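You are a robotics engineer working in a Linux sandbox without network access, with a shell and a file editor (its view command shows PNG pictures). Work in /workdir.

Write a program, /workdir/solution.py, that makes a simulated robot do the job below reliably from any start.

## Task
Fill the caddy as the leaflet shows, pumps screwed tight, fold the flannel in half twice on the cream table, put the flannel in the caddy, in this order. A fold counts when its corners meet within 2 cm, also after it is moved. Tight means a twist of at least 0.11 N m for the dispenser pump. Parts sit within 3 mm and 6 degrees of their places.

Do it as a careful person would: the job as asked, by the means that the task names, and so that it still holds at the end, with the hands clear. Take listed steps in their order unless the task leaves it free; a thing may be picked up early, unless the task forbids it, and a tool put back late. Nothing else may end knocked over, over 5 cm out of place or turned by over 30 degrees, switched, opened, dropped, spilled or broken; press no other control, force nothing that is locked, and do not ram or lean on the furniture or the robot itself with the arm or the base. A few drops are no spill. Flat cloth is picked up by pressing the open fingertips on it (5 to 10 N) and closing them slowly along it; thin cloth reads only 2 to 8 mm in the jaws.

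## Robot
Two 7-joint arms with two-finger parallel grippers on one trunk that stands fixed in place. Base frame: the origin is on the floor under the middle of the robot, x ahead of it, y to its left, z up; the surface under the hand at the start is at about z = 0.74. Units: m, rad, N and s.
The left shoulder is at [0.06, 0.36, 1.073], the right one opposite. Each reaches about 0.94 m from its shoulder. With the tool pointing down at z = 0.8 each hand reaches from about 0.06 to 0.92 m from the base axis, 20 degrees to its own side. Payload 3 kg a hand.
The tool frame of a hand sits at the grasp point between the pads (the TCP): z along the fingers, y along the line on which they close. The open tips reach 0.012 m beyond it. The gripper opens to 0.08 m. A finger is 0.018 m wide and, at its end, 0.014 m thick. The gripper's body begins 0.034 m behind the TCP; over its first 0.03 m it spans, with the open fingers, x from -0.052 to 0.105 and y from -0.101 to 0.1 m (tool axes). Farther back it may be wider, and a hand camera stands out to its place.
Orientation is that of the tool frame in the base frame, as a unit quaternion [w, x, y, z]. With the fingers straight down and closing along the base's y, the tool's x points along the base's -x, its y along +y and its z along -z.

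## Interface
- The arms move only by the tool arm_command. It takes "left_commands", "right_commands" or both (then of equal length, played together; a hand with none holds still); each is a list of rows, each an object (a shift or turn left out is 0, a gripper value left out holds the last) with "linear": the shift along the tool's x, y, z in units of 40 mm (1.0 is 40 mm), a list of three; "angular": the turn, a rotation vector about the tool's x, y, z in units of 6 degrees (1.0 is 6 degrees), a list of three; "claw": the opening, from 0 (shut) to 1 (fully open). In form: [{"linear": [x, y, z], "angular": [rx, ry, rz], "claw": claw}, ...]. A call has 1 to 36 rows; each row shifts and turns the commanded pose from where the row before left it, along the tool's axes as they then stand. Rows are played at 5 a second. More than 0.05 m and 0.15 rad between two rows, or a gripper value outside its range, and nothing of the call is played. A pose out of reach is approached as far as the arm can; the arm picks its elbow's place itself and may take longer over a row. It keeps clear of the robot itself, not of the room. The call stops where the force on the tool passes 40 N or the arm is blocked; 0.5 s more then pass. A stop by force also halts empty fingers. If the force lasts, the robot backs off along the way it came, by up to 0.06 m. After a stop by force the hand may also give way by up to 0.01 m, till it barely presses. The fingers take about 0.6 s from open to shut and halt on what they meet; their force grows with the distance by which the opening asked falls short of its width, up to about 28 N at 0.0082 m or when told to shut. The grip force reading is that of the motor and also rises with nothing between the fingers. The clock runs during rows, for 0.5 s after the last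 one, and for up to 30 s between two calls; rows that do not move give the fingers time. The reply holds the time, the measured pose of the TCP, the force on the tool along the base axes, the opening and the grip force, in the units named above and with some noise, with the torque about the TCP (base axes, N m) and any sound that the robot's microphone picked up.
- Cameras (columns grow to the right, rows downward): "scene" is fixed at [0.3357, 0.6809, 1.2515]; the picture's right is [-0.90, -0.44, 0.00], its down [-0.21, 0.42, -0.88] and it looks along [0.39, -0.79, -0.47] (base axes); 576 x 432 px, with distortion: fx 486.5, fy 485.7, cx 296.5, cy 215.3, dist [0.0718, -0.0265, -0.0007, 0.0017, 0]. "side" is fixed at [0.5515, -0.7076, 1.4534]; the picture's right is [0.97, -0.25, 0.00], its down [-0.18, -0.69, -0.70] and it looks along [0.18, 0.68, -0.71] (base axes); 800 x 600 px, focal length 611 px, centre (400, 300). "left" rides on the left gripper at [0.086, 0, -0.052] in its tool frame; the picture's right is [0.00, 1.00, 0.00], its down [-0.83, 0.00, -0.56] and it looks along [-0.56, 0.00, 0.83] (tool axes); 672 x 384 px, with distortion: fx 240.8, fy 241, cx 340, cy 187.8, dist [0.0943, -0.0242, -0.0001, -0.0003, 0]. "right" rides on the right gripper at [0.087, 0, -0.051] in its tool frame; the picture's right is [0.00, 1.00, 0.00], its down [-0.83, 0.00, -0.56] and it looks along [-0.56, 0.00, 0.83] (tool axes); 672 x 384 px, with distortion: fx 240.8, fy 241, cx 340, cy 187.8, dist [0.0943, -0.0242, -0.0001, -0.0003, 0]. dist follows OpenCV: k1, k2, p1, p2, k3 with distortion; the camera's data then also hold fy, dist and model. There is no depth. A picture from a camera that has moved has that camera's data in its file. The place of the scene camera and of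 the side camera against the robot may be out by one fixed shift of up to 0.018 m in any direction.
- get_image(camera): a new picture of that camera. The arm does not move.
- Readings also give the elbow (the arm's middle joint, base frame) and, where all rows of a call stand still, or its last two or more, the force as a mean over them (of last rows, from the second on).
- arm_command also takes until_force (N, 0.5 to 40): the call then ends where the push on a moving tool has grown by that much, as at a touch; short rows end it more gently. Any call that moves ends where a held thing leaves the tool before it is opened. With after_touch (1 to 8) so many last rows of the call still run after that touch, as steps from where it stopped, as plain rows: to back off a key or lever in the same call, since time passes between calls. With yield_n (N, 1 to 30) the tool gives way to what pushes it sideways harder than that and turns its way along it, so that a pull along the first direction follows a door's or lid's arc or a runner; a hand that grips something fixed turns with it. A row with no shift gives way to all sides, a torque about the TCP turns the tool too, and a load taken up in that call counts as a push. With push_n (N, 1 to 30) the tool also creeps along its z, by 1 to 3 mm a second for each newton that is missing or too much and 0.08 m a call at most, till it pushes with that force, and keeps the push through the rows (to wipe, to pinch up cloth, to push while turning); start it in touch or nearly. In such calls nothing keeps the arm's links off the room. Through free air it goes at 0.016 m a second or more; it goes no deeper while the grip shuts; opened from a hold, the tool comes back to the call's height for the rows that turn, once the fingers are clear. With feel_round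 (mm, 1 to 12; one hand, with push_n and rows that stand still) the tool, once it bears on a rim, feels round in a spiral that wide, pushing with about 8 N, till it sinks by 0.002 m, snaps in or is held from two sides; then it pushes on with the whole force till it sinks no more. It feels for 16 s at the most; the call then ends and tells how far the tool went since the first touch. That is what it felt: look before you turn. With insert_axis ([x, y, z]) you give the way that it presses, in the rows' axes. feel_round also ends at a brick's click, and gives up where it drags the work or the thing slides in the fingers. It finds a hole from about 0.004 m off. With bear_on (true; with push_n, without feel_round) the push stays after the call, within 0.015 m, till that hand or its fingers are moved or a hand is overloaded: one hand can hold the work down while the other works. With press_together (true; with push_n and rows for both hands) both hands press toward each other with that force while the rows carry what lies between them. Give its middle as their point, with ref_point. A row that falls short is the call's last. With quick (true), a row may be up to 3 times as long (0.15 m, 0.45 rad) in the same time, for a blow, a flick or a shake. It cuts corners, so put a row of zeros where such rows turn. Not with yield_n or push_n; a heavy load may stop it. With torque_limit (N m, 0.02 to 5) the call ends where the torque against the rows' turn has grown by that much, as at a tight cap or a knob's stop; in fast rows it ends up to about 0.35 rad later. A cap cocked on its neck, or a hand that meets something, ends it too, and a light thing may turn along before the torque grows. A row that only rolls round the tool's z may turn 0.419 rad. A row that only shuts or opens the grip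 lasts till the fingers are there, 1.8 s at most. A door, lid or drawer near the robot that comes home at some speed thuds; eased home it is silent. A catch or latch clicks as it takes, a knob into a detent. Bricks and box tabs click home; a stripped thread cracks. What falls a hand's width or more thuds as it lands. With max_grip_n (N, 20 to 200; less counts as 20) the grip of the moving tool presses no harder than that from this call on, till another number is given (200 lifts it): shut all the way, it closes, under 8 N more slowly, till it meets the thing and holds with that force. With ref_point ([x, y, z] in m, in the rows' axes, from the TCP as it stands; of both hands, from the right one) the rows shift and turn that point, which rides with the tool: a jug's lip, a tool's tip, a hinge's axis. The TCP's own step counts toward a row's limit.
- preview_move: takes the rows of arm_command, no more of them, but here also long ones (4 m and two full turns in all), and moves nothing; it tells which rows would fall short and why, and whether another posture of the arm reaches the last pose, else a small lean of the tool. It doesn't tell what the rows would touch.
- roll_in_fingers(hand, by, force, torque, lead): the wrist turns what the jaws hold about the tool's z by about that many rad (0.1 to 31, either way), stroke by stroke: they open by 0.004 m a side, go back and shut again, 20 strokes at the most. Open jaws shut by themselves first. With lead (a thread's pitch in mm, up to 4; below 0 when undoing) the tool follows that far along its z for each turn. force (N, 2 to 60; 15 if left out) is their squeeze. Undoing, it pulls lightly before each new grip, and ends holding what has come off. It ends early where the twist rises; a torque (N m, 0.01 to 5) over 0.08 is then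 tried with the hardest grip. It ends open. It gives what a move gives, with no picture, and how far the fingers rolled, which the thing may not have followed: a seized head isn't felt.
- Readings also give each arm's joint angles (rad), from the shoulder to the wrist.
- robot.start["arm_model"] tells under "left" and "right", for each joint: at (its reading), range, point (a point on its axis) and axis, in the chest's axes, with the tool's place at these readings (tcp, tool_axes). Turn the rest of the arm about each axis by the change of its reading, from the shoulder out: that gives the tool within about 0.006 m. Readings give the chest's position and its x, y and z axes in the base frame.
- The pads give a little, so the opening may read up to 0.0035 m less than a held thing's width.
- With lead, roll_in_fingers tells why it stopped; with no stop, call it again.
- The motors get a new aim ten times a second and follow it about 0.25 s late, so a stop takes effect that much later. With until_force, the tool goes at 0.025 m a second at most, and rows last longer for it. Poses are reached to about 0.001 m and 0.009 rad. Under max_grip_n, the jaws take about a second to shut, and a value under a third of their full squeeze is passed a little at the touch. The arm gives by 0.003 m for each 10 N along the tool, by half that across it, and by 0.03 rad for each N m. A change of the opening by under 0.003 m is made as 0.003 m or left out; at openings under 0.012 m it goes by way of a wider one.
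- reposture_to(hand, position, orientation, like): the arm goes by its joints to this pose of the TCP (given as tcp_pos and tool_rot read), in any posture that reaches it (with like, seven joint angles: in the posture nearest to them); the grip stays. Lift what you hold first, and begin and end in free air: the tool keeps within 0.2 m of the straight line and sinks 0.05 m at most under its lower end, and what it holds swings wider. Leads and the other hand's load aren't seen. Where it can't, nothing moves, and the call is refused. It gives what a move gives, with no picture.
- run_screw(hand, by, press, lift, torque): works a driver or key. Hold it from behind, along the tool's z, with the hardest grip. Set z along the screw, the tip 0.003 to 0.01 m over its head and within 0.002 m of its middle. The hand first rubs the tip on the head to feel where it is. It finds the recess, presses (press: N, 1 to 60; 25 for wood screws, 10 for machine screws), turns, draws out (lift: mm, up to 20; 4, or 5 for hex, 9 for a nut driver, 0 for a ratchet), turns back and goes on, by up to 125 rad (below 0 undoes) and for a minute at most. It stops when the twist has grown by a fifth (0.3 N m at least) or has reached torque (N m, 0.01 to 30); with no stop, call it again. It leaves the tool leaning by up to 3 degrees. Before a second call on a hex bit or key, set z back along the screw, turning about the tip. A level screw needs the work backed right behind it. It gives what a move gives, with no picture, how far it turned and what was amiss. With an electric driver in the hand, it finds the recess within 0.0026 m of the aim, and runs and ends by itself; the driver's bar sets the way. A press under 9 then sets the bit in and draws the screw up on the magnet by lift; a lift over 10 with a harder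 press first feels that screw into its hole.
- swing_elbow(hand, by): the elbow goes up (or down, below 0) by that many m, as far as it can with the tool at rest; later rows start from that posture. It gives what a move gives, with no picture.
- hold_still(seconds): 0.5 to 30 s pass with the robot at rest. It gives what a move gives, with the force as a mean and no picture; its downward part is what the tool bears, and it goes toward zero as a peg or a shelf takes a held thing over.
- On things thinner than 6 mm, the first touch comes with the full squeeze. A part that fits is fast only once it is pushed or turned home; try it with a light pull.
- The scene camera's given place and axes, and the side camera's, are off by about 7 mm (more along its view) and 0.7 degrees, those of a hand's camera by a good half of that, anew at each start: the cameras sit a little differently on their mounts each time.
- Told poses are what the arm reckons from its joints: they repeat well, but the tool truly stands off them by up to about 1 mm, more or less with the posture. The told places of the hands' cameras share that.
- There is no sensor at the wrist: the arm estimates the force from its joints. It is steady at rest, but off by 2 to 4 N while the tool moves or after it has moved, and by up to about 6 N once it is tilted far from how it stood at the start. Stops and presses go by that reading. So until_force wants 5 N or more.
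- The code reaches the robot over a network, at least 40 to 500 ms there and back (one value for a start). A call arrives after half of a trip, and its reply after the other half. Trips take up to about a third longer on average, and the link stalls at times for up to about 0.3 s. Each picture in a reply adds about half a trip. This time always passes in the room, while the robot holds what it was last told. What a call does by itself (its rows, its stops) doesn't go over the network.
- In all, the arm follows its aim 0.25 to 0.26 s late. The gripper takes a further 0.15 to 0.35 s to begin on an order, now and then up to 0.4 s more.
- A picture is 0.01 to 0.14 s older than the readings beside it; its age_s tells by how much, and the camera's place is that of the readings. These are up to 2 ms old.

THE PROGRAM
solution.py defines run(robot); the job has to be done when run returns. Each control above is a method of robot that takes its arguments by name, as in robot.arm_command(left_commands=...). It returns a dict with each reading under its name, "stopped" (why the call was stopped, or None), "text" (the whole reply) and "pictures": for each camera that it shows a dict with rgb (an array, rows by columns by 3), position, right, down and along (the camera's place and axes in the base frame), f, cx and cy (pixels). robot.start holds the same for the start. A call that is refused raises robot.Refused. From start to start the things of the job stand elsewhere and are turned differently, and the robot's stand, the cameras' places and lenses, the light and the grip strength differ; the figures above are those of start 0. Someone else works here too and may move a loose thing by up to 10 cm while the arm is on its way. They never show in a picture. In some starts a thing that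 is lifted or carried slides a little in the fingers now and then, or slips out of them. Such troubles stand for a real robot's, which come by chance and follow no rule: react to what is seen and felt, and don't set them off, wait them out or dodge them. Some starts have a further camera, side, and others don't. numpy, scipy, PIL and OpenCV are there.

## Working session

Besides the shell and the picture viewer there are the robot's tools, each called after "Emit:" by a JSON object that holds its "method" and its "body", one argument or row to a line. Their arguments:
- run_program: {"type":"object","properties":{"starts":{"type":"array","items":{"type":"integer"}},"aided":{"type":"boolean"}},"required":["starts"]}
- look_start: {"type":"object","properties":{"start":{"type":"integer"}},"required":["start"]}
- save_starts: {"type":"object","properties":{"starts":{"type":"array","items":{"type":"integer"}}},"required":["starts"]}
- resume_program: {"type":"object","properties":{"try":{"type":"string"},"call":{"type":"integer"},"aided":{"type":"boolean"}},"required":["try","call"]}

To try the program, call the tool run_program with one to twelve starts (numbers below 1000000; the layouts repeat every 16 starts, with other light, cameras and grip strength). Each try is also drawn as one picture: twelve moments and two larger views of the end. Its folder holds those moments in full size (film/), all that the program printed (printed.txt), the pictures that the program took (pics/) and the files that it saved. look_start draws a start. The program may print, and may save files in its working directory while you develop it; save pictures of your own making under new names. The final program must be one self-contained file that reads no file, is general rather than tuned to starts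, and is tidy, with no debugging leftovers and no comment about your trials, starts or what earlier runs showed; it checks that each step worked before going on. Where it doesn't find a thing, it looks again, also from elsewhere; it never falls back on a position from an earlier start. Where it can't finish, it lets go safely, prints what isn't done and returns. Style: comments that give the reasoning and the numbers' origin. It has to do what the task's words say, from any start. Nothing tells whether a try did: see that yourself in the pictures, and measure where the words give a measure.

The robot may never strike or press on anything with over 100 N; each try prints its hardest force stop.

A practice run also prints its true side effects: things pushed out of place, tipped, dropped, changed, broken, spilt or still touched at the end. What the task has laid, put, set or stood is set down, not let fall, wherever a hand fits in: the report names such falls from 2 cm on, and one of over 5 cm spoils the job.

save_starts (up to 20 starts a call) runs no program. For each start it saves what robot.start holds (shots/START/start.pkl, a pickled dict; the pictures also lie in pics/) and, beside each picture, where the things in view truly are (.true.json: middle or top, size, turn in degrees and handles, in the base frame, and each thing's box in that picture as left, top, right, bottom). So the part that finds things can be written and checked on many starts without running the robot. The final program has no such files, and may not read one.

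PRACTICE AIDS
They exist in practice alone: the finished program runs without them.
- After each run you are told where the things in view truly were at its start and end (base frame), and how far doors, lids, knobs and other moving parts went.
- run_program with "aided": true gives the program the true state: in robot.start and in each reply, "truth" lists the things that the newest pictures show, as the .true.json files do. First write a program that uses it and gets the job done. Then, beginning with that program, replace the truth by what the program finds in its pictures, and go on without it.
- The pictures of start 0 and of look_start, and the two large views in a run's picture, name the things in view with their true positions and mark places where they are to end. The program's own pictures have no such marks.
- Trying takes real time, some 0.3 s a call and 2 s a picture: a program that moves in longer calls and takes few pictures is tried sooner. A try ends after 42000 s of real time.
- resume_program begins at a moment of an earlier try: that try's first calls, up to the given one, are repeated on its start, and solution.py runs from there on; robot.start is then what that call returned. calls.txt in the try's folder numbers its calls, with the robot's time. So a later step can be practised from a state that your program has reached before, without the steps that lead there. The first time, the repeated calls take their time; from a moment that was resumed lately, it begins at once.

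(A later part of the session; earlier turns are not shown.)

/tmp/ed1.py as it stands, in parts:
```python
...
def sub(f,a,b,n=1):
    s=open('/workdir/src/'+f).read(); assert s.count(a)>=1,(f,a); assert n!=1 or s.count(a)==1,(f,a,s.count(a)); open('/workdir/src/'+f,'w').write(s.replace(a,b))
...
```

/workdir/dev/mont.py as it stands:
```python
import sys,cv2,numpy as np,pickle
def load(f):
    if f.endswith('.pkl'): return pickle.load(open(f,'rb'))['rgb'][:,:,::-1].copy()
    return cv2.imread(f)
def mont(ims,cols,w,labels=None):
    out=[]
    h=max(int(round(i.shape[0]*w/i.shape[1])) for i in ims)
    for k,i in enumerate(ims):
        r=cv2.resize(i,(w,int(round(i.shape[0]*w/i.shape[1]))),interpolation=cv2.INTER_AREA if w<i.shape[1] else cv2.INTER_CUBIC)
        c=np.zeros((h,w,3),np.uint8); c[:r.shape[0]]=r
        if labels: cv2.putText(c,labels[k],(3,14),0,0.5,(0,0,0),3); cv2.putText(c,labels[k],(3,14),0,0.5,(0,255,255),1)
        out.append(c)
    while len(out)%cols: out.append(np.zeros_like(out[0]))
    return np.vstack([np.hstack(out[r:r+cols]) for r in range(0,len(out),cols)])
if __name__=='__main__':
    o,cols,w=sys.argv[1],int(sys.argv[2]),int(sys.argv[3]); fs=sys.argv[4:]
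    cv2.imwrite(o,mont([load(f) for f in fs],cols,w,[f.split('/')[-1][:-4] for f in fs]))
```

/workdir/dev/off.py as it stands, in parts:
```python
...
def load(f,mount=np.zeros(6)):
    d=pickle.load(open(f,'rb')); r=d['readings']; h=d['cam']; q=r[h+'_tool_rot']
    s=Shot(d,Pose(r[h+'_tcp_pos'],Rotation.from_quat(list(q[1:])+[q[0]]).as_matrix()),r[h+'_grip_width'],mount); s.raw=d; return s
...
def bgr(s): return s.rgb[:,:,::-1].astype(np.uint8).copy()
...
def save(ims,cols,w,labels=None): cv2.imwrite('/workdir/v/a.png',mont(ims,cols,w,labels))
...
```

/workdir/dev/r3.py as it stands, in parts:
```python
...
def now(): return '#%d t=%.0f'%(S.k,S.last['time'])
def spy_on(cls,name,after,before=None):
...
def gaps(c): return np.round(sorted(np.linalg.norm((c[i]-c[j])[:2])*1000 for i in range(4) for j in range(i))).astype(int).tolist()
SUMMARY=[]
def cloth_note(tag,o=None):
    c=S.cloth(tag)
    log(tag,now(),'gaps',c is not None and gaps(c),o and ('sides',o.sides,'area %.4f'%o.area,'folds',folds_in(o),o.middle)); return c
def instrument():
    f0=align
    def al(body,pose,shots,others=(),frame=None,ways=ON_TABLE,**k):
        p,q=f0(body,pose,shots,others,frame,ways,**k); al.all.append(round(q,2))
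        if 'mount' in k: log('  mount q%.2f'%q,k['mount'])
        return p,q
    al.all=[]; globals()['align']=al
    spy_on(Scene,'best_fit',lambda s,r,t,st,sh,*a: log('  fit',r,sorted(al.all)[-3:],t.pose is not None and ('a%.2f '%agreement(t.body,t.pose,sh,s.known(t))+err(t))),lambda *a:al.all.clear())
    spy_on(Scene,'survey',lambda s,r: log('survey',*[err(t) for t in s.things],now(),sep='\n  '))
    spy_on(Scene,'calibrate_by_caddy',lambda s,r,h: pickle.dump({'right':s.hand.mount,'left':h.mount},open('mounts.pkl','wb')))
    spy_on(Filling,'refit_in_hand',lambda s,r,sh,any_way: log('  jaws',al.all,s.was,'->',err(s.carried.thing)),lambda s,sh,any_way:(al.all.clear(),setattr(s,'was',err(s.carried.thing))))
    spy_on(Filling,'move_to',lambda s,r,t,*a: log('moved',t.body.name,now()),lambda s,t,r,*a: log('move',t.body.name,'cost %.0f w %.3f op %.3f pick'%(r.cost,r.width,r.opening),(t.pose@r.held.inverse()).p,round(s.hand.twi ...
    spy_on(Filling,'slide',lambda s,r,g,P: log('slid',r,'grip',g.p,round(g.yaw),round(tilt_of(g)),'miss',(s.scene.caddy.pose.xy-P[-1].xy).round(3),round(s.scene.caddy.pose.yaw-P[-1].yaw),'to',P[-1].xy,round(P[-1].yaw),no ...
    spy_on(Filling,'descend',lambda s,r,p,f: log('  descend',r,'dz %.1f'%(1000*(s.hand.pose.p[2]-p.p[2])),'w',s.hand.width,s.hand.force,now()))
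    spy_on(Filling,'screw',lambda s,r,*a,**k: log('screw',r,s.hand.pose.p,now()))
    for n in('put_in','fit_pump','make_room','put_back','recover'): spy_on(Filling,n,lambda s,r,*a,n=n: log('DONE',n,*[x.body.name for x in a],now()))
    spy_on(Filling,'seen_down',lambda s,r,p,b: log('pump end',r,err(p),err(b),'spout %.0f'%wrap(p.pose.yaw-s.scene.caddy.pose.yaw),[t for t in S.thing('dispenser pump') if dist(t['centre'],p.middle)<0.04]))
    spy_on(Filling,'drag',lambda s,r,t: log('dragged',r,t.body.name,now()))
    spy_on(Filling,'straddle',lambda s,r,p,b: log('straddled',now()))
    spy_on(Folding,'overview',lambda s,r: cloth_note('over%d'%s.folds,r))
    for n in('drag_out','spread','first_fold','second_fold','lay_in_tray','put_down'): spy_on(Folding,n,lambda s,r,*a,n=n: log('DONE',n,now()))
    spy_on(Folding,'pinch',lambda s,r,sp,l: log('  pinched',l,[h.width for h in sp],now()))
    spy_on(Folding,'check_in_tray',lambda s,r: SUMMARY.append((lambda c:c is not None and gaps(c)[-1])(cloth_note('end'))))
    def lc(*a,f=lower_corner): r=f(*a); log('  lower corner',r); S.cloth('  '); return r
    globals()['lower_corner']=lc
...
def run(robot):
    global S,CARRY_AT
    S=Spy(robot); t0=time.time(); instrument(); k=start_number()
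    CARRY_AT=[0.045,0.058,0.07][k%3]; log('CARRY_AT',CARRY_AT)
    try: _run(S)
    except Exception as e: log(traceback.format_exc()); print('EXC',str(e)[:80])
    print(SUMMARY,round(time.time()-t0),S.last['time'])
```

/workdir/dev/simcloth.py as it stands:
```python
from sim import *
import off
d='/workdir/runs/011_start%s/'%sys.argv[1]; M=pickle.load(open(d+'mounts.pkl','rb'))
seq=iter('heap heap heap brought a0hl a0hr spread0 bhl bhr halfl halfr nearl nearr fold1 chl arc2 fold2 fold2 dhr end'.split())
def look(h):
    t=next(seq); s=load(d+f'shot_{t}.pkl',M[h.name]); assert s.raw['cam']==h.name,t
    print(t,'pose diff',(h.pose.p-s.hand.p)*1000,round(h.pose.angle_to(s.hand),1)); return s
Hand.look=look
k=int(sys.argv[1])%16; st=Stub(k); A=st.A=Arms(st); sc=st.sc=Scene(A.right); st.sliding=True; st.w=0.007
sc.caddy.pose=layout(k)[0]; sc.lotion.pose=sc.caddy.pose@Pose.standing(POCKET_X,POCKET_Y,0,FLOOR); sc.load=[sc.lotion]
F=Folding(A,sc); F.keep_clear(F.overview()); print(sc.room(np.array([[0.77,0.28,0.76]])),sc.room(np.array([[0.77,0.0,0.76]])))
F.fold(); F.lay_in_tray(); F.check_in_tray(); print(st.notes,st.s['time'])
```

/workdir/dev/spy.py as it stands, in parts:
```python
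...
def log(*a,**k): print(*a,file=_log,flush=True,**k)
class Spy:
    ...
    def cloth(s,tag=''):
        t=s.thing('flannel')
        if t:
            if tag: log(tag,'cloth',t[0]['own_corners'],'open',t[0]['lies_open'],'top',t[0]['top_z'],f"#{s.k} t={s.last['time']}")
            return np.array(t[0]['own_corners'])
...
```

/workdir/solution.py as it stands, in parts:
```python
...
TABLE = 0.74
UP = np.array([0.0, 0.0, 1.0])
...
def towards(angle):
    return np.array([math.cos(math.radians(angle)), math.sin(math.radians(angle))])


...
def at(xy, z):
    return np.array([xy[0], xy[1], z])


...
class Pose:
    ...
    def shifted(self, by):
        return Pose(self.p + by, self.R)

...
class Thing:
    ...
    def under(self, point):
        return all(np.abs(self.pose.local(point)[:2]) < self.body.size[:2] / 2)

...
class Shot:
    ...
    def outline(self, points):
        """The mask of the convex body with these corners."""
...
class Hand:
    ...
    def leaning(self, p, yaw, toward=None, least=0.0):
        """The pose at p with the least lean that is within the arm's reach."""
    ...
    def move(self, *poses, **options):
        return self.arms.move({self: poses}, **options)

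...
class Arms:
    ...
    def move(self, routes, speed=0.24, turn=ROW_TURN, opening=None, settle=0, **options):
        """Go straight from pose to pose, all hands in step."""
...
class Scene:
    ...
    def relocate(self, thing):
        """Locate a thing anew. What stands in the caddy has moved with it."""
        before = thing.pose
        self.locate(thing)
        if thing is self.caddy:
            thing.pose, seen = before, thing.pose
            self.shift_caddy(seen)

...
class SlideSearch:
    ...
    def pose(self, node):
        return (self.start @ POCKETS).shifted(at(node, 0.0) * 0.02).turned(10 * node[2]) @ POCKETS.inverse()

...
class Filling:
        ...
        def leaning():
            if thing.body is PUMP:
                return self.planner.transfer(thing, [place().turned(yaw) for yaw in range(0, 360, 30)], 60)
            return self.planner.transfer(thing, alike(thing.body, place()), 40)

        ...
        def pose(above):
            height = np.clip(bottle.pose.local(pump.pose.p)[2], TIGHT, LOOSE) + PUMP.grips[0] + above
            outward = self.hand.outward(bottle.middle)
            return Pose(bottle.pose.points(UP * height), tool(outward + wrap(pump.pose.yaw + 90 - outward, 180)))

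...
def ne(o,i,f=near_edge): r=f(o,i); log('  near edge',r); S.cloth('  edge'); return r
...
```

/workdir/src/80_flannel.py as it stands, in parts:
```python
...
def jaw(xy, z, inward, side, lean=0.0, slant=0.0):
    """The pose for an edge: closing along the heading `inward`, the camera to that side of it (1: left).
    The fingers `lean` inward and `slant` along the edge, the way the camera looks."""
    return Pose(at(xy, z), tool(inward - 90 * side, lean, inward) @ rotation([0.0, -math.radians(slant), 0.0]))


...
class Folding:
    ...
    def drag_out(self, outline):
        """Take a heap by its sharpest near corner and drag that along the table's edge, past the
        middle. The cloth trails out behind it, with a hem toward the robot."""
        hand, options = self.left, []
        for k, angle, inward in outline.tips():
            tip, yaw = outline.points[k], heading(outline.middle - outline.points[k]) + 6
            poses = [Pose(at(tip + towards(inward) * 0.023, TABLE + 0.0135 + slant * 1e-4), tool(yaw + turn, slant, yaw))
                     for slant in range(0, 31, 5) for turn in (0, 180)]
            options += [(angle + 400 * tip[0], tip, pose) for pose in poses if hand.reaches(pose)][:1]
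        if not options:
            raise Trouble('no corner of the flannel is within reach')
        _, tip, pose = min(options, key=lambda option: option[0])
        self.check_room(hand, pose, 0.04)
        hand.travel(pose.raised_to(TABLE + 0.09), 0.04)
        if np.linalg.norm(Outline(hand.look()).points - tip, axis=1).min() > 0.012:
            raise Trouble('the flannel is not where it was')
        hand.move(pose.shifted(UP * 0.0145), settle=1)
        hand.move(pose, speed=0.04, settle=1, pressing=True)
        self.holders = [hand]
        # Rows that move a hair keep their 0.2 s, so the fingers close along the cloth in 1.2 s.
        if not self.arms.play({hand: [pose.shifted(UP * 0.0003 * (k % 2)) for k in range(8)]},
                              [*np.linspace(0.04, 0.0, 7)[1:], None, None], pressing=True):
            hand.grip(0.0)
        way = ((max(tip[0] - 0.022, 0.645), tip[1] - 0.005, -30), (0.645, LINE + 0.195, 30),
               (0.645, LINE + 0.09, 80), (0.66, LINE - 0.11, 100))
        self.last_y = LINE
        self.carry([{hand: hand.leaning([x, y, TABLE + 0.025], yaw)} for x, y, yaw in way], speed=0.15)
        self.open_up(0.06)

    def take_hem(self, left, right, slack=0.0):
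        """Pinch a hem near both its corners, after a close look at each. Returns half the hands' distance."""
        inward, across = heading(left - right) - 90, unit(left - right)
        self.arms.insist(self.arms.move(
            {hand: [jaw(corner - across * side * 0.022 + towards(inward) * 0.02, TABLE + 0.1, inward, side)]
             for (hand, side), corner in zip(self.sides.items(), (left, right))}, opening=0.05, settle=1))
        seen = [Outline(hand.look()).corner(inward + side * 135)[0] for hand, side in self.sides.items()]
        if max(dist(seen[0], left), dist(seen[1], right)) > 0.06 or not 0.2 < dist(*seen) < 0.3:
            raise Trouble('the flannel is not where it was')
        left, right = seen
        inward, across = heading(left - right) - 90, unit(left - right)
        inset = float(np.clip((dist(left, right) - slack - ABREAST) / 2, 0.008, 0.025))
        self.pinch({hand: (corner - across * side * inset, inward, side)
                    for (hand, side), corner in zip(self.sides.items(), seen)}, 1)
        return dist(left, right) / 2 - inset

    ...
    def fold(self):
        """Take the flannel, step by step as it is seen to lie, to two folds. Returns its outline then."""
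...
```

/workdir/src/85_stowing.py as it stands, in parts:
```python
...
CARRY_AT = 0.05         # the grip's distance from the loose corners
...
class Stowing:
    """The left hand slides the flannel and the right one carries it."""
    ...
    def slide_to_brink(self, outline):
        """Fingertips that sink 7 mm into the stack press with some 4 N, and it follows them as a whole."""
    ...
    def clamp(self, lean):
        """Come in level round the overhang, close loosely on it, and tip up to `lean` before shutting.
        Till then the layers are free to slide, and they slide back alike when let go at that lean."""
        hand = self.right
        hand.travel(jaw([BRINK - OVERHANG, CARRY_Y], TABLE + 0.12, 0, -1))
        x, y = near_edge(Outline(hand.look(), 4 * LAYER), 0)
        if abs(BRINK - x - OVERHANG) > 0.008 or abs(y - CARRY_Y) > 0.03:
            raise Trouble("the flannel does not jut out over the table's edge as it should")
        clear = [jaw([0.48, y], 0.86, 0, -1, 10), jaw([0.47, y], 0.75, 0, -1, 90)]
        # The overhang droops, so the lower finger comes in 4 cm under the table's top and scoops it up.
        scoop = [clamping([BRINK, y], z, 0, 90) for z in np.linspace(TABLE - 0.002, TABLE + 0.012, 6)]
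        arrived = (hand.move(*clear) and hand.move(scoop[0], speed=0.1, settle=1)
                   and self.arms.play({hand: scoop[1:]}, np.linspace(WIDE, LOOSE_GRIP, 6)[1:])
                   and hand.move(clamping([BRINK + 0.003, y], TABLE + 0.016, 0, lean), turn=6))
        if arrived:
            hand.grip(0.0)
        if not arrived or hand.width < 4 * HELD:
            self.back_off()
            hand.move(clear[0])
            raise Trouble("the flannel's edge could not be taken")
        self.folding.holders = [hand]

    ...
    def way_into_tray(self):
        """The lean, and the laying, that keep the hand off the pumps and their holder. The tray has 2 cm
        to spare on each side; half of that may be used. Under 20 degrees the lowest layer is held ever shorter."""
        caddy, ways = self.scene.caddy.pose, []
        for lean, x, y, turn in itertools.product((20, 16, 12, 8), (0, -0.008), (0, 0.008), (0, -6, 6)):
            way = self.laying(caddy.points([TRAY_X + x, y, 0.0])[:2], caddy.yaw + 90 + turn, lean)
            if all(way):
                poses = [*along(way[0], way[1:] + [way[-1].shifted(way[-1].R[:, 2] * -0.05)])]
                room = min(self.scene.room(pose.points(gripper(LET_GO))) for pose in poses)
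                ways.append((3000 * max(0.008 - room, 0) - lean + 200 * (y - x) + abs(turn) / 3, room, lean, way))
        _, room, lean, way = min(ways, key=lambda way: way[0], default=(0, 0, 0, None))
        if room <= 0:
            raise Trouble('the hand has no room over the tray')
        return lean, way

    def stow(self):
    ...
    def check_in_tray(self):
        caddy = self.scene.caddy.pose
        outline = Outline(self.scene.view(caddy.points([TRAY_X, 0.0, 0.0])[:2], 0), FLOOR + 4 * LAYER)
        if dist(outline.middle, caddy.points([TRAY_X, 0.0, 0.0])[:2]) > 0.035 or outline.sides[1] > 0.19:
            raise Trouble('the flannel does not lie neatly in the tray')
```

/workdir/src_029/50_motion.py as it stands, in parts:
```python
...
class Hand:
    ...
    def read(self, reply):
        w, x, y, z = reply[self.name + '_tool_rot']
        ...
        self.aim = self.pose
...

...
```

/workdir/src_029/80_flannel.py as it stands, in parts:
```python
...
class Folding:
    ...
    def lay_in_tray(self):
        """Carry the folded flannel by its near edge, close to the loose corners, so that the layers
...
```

```bash
cd /workdir; for k in 0 4 5 16; do grep -E "p=\[0\.[67][0-9]*, 0\.[34][0-9]*, 0\.75" runs/033_start$k/rows.txt | head -3 | cut -c1-120; done; grep -B3 -A3 -E "^#55 " runs/029_start32/rows.txt | cut -c1-130;  grep -B3 -A3 -E "^#74 " runs/029_start36/rows.txt | cut -c1-130; cat > /tmp/v4.py <<'E'
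from off import *
import re
ims=[];lab=[]
for k in sys.argv[2:]:
    d=f'/workdir/runs/{sys.argv[1]}_start{k}'
    for s,n in re.findall(r'STEP (\S+) shot (\d+)',open(d+'/log.txt').read()):
        ims.append(bgr(load(f'{d}/shot_{int(n):03d}.pkl'))[:,140:540]); lab.append(f'{k} {n} {s}')
save(ims,7,250,lab)
E
./py /tmp/v4.py 029 0 48
```

```text
#25 t=37.2 arm_ l3 p=[0.7076, 0.3709, 0.7559] F=[-2.2, -0.6, 6.3] w=0.0401 g=0.1 j=[-0.37, 0.833, 0.37, 1.765, -0.468, 0
#26 t=39.6 arm_ l8 p=[0.7086, 0.3696, 0.7576] F=[-1.1, -1.0, 2.2] w=0.0122 g=1.1 j=[-0.374, 0.831, 0.375, 1.763, -0.463,
#27 t=41.1 arm_ l1 p=[0.7085, 0.3695, 0.7575] F=[-1.7, -0.8, 2.4] w=0.005 g=28.0 j=[-0.372, 0.831, 0.374, 1.763, -0.464,
#25 t=36.5 arm_ l3 p=[0.7081, 0.3719, 0.7564] F=[-0.6, -0.8, 2.5] w=0.0402 g=0.8 j=[-0.377, 0.834, 0.375, 1.765, -0.482,
#26 t=44.4 arm_ l8 p=[0.708, 0.3721, 0.7568] F=[-0.4, -0.8, 3.5] w=0.0075 g=4.2 j=[-0.382, 0.833, 0.379, 1.77, -0.48, 0.
#25 t=43.8 arm_ l3 p=[0.7088, 0.3744, 0.7566] F=[-1.0, 0.3, 6.9] w=0.04 g=0.2 j=[-0.335, 0.822, 0.328, 1.763, -0.419, 0.
#26 t=52.2 arm_ l8 p=[0.7094, 0.3734, 0.7582] F=[0.3, -1.9, 7.8] w=0.0075 g=5.9 j=[-0.337, 0.82, 0.33, 1.763, -0.419, 0.
#25 t=45.8 arm_ l3 p=[0.7086, 0.3732, 0.7564] F=[0.1, 2.8, 6.7] w=0.0398 g=0.1 j=[-0.307, 0.817, 0.298, 1.765, -0.382, 0
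#26 t=49.5 arm_ l8 p=[0.7097, 0.3724, 0.7577] F=[0.1, -0.4, 7.1] w=0.0046 g=27.8 j=[-0.309, 0.817, 0.304, 1.763, -0.379,
#51 t=114.4 arm_ l8 p=[0.6384, 0.27, 0.8301] F=[-1.2, -0.8, 0.6] w=0.04 g=0.0 j=[0.726, 0.574, -0.569, 2.059, 0.503, 0.651, -0.009
#53 t=116.4 arm_ l3 p=[0.6404, 0.269, 0.7694] F=[0.3, 0.0, 3.3] w=0.04 g=0.1 j=[0.644, 0.703, -0.466, 2.016, 0.59, 0.557, -0.068] 
#54 t=117.8 arm_ l3 p=[0.6409, 0.269, 0.763] F=[-6.8, 2.3, 23.2] w=0.0396 g=0.1 j=[0.628, 0.714, -0.445, 2.018, 0.607, 0.525, -0.0
#55 t=119.1 arm_ l8 p=[0.643, 0.2659, 0.7653] F=[-0.6, 0.4, 8.3] w=0.0259 g=0.0 j=[0.62, 0.709, -0.436, 2.009, 0.604, 0.538, -0.08
#56 t=121.2 arm_ l1 p=[0.6438, 0.2654, 0.7656] F=[-0.7, -1.3, 9.9] w=0.0042 g=41.0 j=[0.63, 0.712, -0.445, 2.007, 0.595, 0.538, -0
#57 t=127.4 arm_ l27 p=[0.6616, 0.027, 0.7653] F=[-0.2, 2.6, 11.1] w=0.0032 g=40.6 j=[1.065, 1.03, -0.677, 1.55, 0.777, 0.853, 1.8
#58 t=130.6 arm_ l1 p=[0.6618, 0.0268, 0.7695] F=[-0.6, 0.0, 2.1] w=0.0595 g=0.1 j=[1.068, 1.021, -0.681, 1.555, 0.771, 0.855, 1.8
#70 t=148.5 arm_ l6 p=[0.6361, 0.1068, 0.8294] F=[0.3, 0.1, 1.8] w=0.04 g=0.1 j=[0.894, 0.661, -0.504, 1.885, 0.471, 0.719, 0.173]
#72 t=150.2 arm_ l3 p=[0.6371, 0.1063, 0.7706] F=[-1.1, 0.5, 5.3] w=0.04 g=0.1 j=[0.834, 0.777, -0.429, 1.848, 0.527, 0.63, 0.136]
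#73 t=151.8 arm_ l4 p=[0.6378, 0.1056, 0.7653] F=[-7.7, 5.0, 30.3] w=0.0393 g=0.1 j=[0.82, 0.784, -0.41, 1.852, 0.541, 0.595, 0.11
#74 t=153.0 arm_ l8 p=[0.6414, 0.1044, 0.7688] F=[0.4, 1.3, 8.8] w=0.0263 g=0.0 j=[0.808, 0.777, -0.401, 1.85, 0.545, 0.588, 0.115
#75 t=158.7 arm_ l1 p=[0.6414, 0.1024, 0.7683] F=[1.6, -2.8, 10.9] w=0.0055 g=7.9 j=[0.813, 0.778, -0.401, 1.848, 0.541, 0.586, 0.
#76 t=164.9 arm_ l27 p=[0.6609, 0.0274, 0.767] F=[0.5, 6.1, 16.8] w=0.0047 g=5.6 j=[1.063, 1.023, -0.672, 1.552, 0.757, 0.853, 1.8
#77 t=168.5 arm_ l1 p=[0.6629, 0.0268, 0.7716] F=[-0.5, -0.3, 3.9] w=0.0601 g=0.1 j=[1.066, 1.016, -0.675, 1.557, 0.754, 0.846, 1.
```

View /workdir/v/a.png

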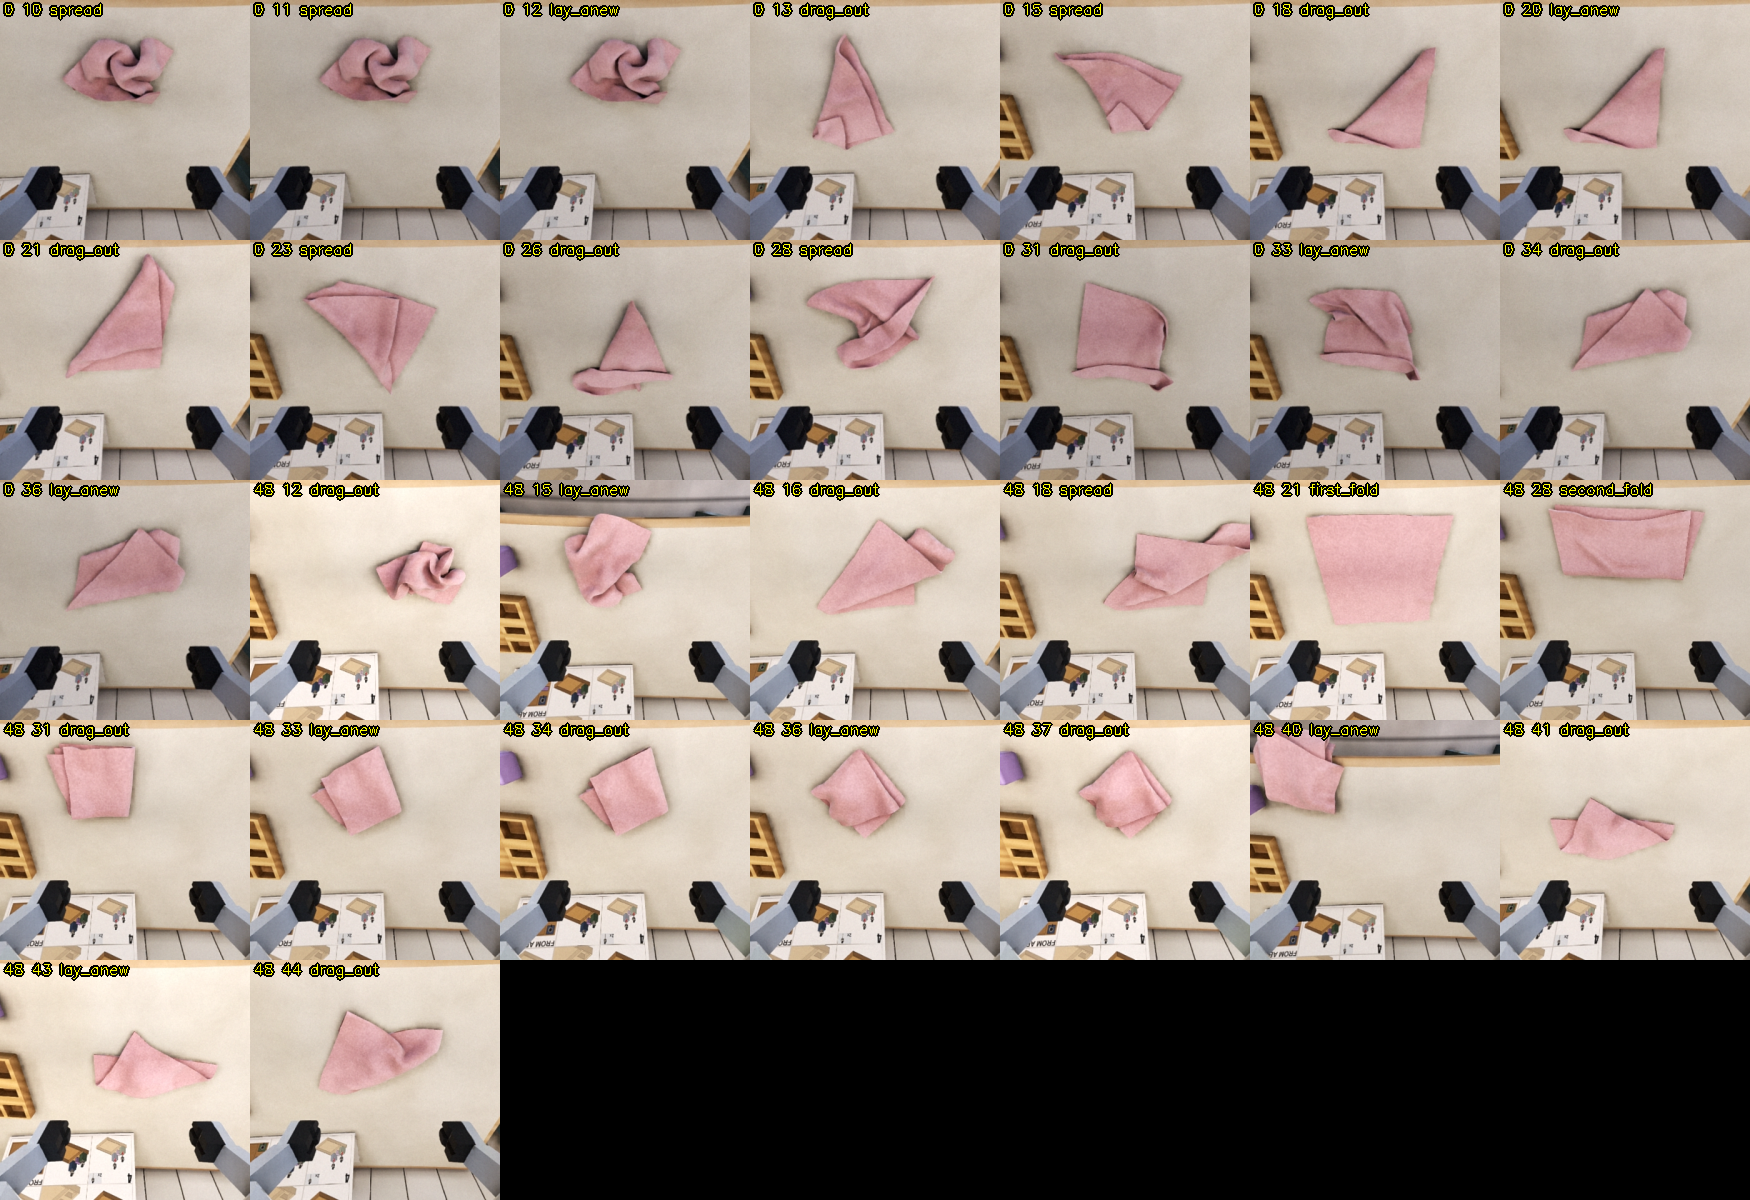

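```bash
cd /workdir; cat > /tmp/edit3.py <<'E'
exec(open('/tmp/ed1.py').read())
f='80_flannel.py'
sub(f,"""        hand.move(pose.shifted(UP * 0.0145), settle=1)
        hand.move(pose, speed=0.04, settle=1, pressing=True)
        self.holders = [hand]
""","""        hand.move(pose.shifted(UP * 0.025), settle=1)
        # One layer takes up to 8 N at that height; on a thicker spot the hand stops higher.
        hand.move(pose, speed=0.04, settle=1, pressing=True, until_force=13)
        pose, self.holders = hand.aim, [hand]
""")
sub(f,"""            {hand: [jaw(corner - across * side * 0.022 + towards(inward) * 0.02, TABLE + 0.1, inward, side)]
""","""            {hand: [hand.leaning(at(corner - across * side * 0.022 + towards(inward) * 0.02, TABLE + 0.1), inward - 90 * side)]
""")
f='85_stowing.py'
sub(f,"itertools.product((20, 16, 12, 8), ","itertools.product(range(20, -1, -4), ")
sub(f,"""        hand = self.right
        self.slide_to_brink(self.folding.fold())
        self.scene.relocate(self.scene.caddy)
""","""        hand, outline = self.right, self.folding.fold()
        self.scene.relocate(self.scene.caddy)
        if self.scene.caddy.under(at(outline.middle, TABLE)):     # an interrupted attempt has left it there
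            return
        self.slide_to_brink(outline)
""")
s=open('/workdir/dev/r3.py').read()
s=s.replace("for n in('drag_out','spread','first_fold','second_fold','lay_in_tray','put_down')","for n in('drag_out','lay_anew','spread','first_fold','second_fold','put_down')")
s=s.replace("spy_on(Folding,'check_in_tray',","for n in('slide_to_brink','clamp','back_off','stow'): spy_on(Stowing,n,lambda s,r,*a,n=n: log('DONE',n,*[x for x in a if type(x) is int],s.right.width,now()))\n    def ne(o,i,f=near_edge): r=f(o,i); log('  near edge',r); S.cloth('  edge'); return r\n    globals()['near_edge']=ne\n    spy_on(Stowing,'check_in_tray',")
s=s.replace("global S,CARRY_AT","global S").replace("    CARRY_AT=[0.045,0.058,0.07][k%3]; log('CARRY_AT',CARRY_AT)\n","")
s=s.replace("    log(tag,now(),'gaps'","    if tag=='over2' and c is not None: SUMMARY[:]=[gaps(c)[-1]]\n    log(tag,now(),'gaps'")
open('/workdir/dev/r3.py','w').write(s)
s=open('/workdir/dev/simcloth.py').read()
s=s.replace("fold2 fold2 dhr end","fold2 fold2 brink end").replace("    t=next(seq); s=load","    t=next(seq)\n    if t=='brink': return load('/workdir/runs/033_start0/shot_t1c.pkl',pickle.load(open('/workdir/runs/033_start0/mounts.pkl','rb'))['right'])\n    s=load").replace("F.fold(); F.lay_in_tray(); F.check_in_tray();","W=Stowing(F); F.fold(); W.stow(); W.check_in_tray();")
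open('/workdir/dev/simcloth.py','w').write(s)
E
python3 /tmp/edit3.py; ./py dev/simcloth.py 0 | tail -8; tail -22 dev/r3.py | cut -c1-200; cat src/[0-9]*.py dev/spy.py dev/r3.py > solution.py; cp -r src src_034
```

```text
nearr pose diff [-14.41   1.32  -1.1 ] 3.2
fold1 pose diff [-0.6 -0.4 -0.9] 0.2
chl pose diff [17.    1.14  1.  ] 0.5
arc2 pose diff [14.74 -4.39 -0.2 ] 0.7
fold2 pose diff [-0.8  52.86 -0.3 ] 0.3
fold2 pose diff [ -0.8  -12.89  -0.3 ] 0.3
end pose diff [-21.6   -6.05  31.92] 6.7
[('FAR', array([0.66, 0.08, 0.77]), 0.578, 119), ('FAR', array([0.66, 0.05, 0.77]), 0.592, 124), ('FAR', array([0.66, 0.03, 0.77]), 0.607, 129), ('FAR', array([0.66, 0.03, 0.77]), 0.607, 129), ('FAR', array([0.66, 0.03, 0.81]), 0.602, 129), ('FAR', array([0.66, 0.03, 0.86]), 0.599, 129), ('FAR', array([0.66, 0.03, 0.9 ]), 0.6, 129), ('FAR', array([0.66, 0.03, 0.91]), 0.597, 121)] 158.60000000000002
    spy_on(Filling,'descend',lambda s,r,p,f: log('  descend',r,'dz %.1f'%(1000*(s.hand.pose.p[2]-p.p[2])),'w',s.hand.width,s.hand.force,now()))
    spy_on(Filling,'screw',lambda s,r,*a,**k: log('screw',r,s.hand.pose.p,now()))
    for n in('put_in','fit_pump','make_room','put_back','recover'): spy_on(Filling,n,lambda s,r,*a,n=n: log('DONE',n,*[x.body.name for x in a],now()))
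    spy_on(Filling,'seen_down',lambda s,r,p,b: log('pump end',r,err(p),err(b),'spout %.0f'%wrap(p.pose.yaw-s.scene.caddy.pose.yaw),[t for t in S.thing('dispenser pump') if dist(t['centre'],p.middle)<0
    spy_on(Filling,'drag',lambda s,r,t: log('dragged',r,t.body.name,now()))
    spy_on(Filling,'straddle',lambda s,r,p,b: log('straddled',now()))
    spy_on(Folding,'overview',lambda s,r: cloth_note('over%d'%s.folds,r))
    for n in('drag_out','lay_anew','spread','first_fold','second_fold','put_down'): spy_on(Folding,n,lambda s,r,*a,n=n: log('DONE',n,now()))
    spy_on(Folding,'pinch',lambda s,r,sp,l: log('  pinched',l,[h.width for h in sp],now()))
    for n in('slide_to_brink','clamp','back_off','stow'): spy_on(Stowing,n,lambda s,r,*a,n=n: log('DONE',n,*[x for x in a if type(x) is int],s.right.width,now()))
    def ne(o,i,f=near_edge): r=f(o,i); log('  near edge',r); S.cloth('  edge'); return r
    globals()['near_edge']=ne
    spy_on(Stowing,'check_in_tray',lambda s,r: SUMMARY.append((lambda c:c is not None and gaps(c)[-1])(cloth_note('end'))))
    def lc(*a,f=lower_corner): r=f(*a); log('  lower corner',r); S.cloth('  '); return r
    globals()['lower_corner']=lc
_run=run
def run(robot):
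    global S
    S=Spy(robot); t0=time.time(); instrument(); k=start_number()
    try: _run(S)
    except Exception as e: log(traceback.format_exc()); print('EXC',str(e)[:80])
    print(SUMMARY,round(time.time()-t0),S.last['time'])
```

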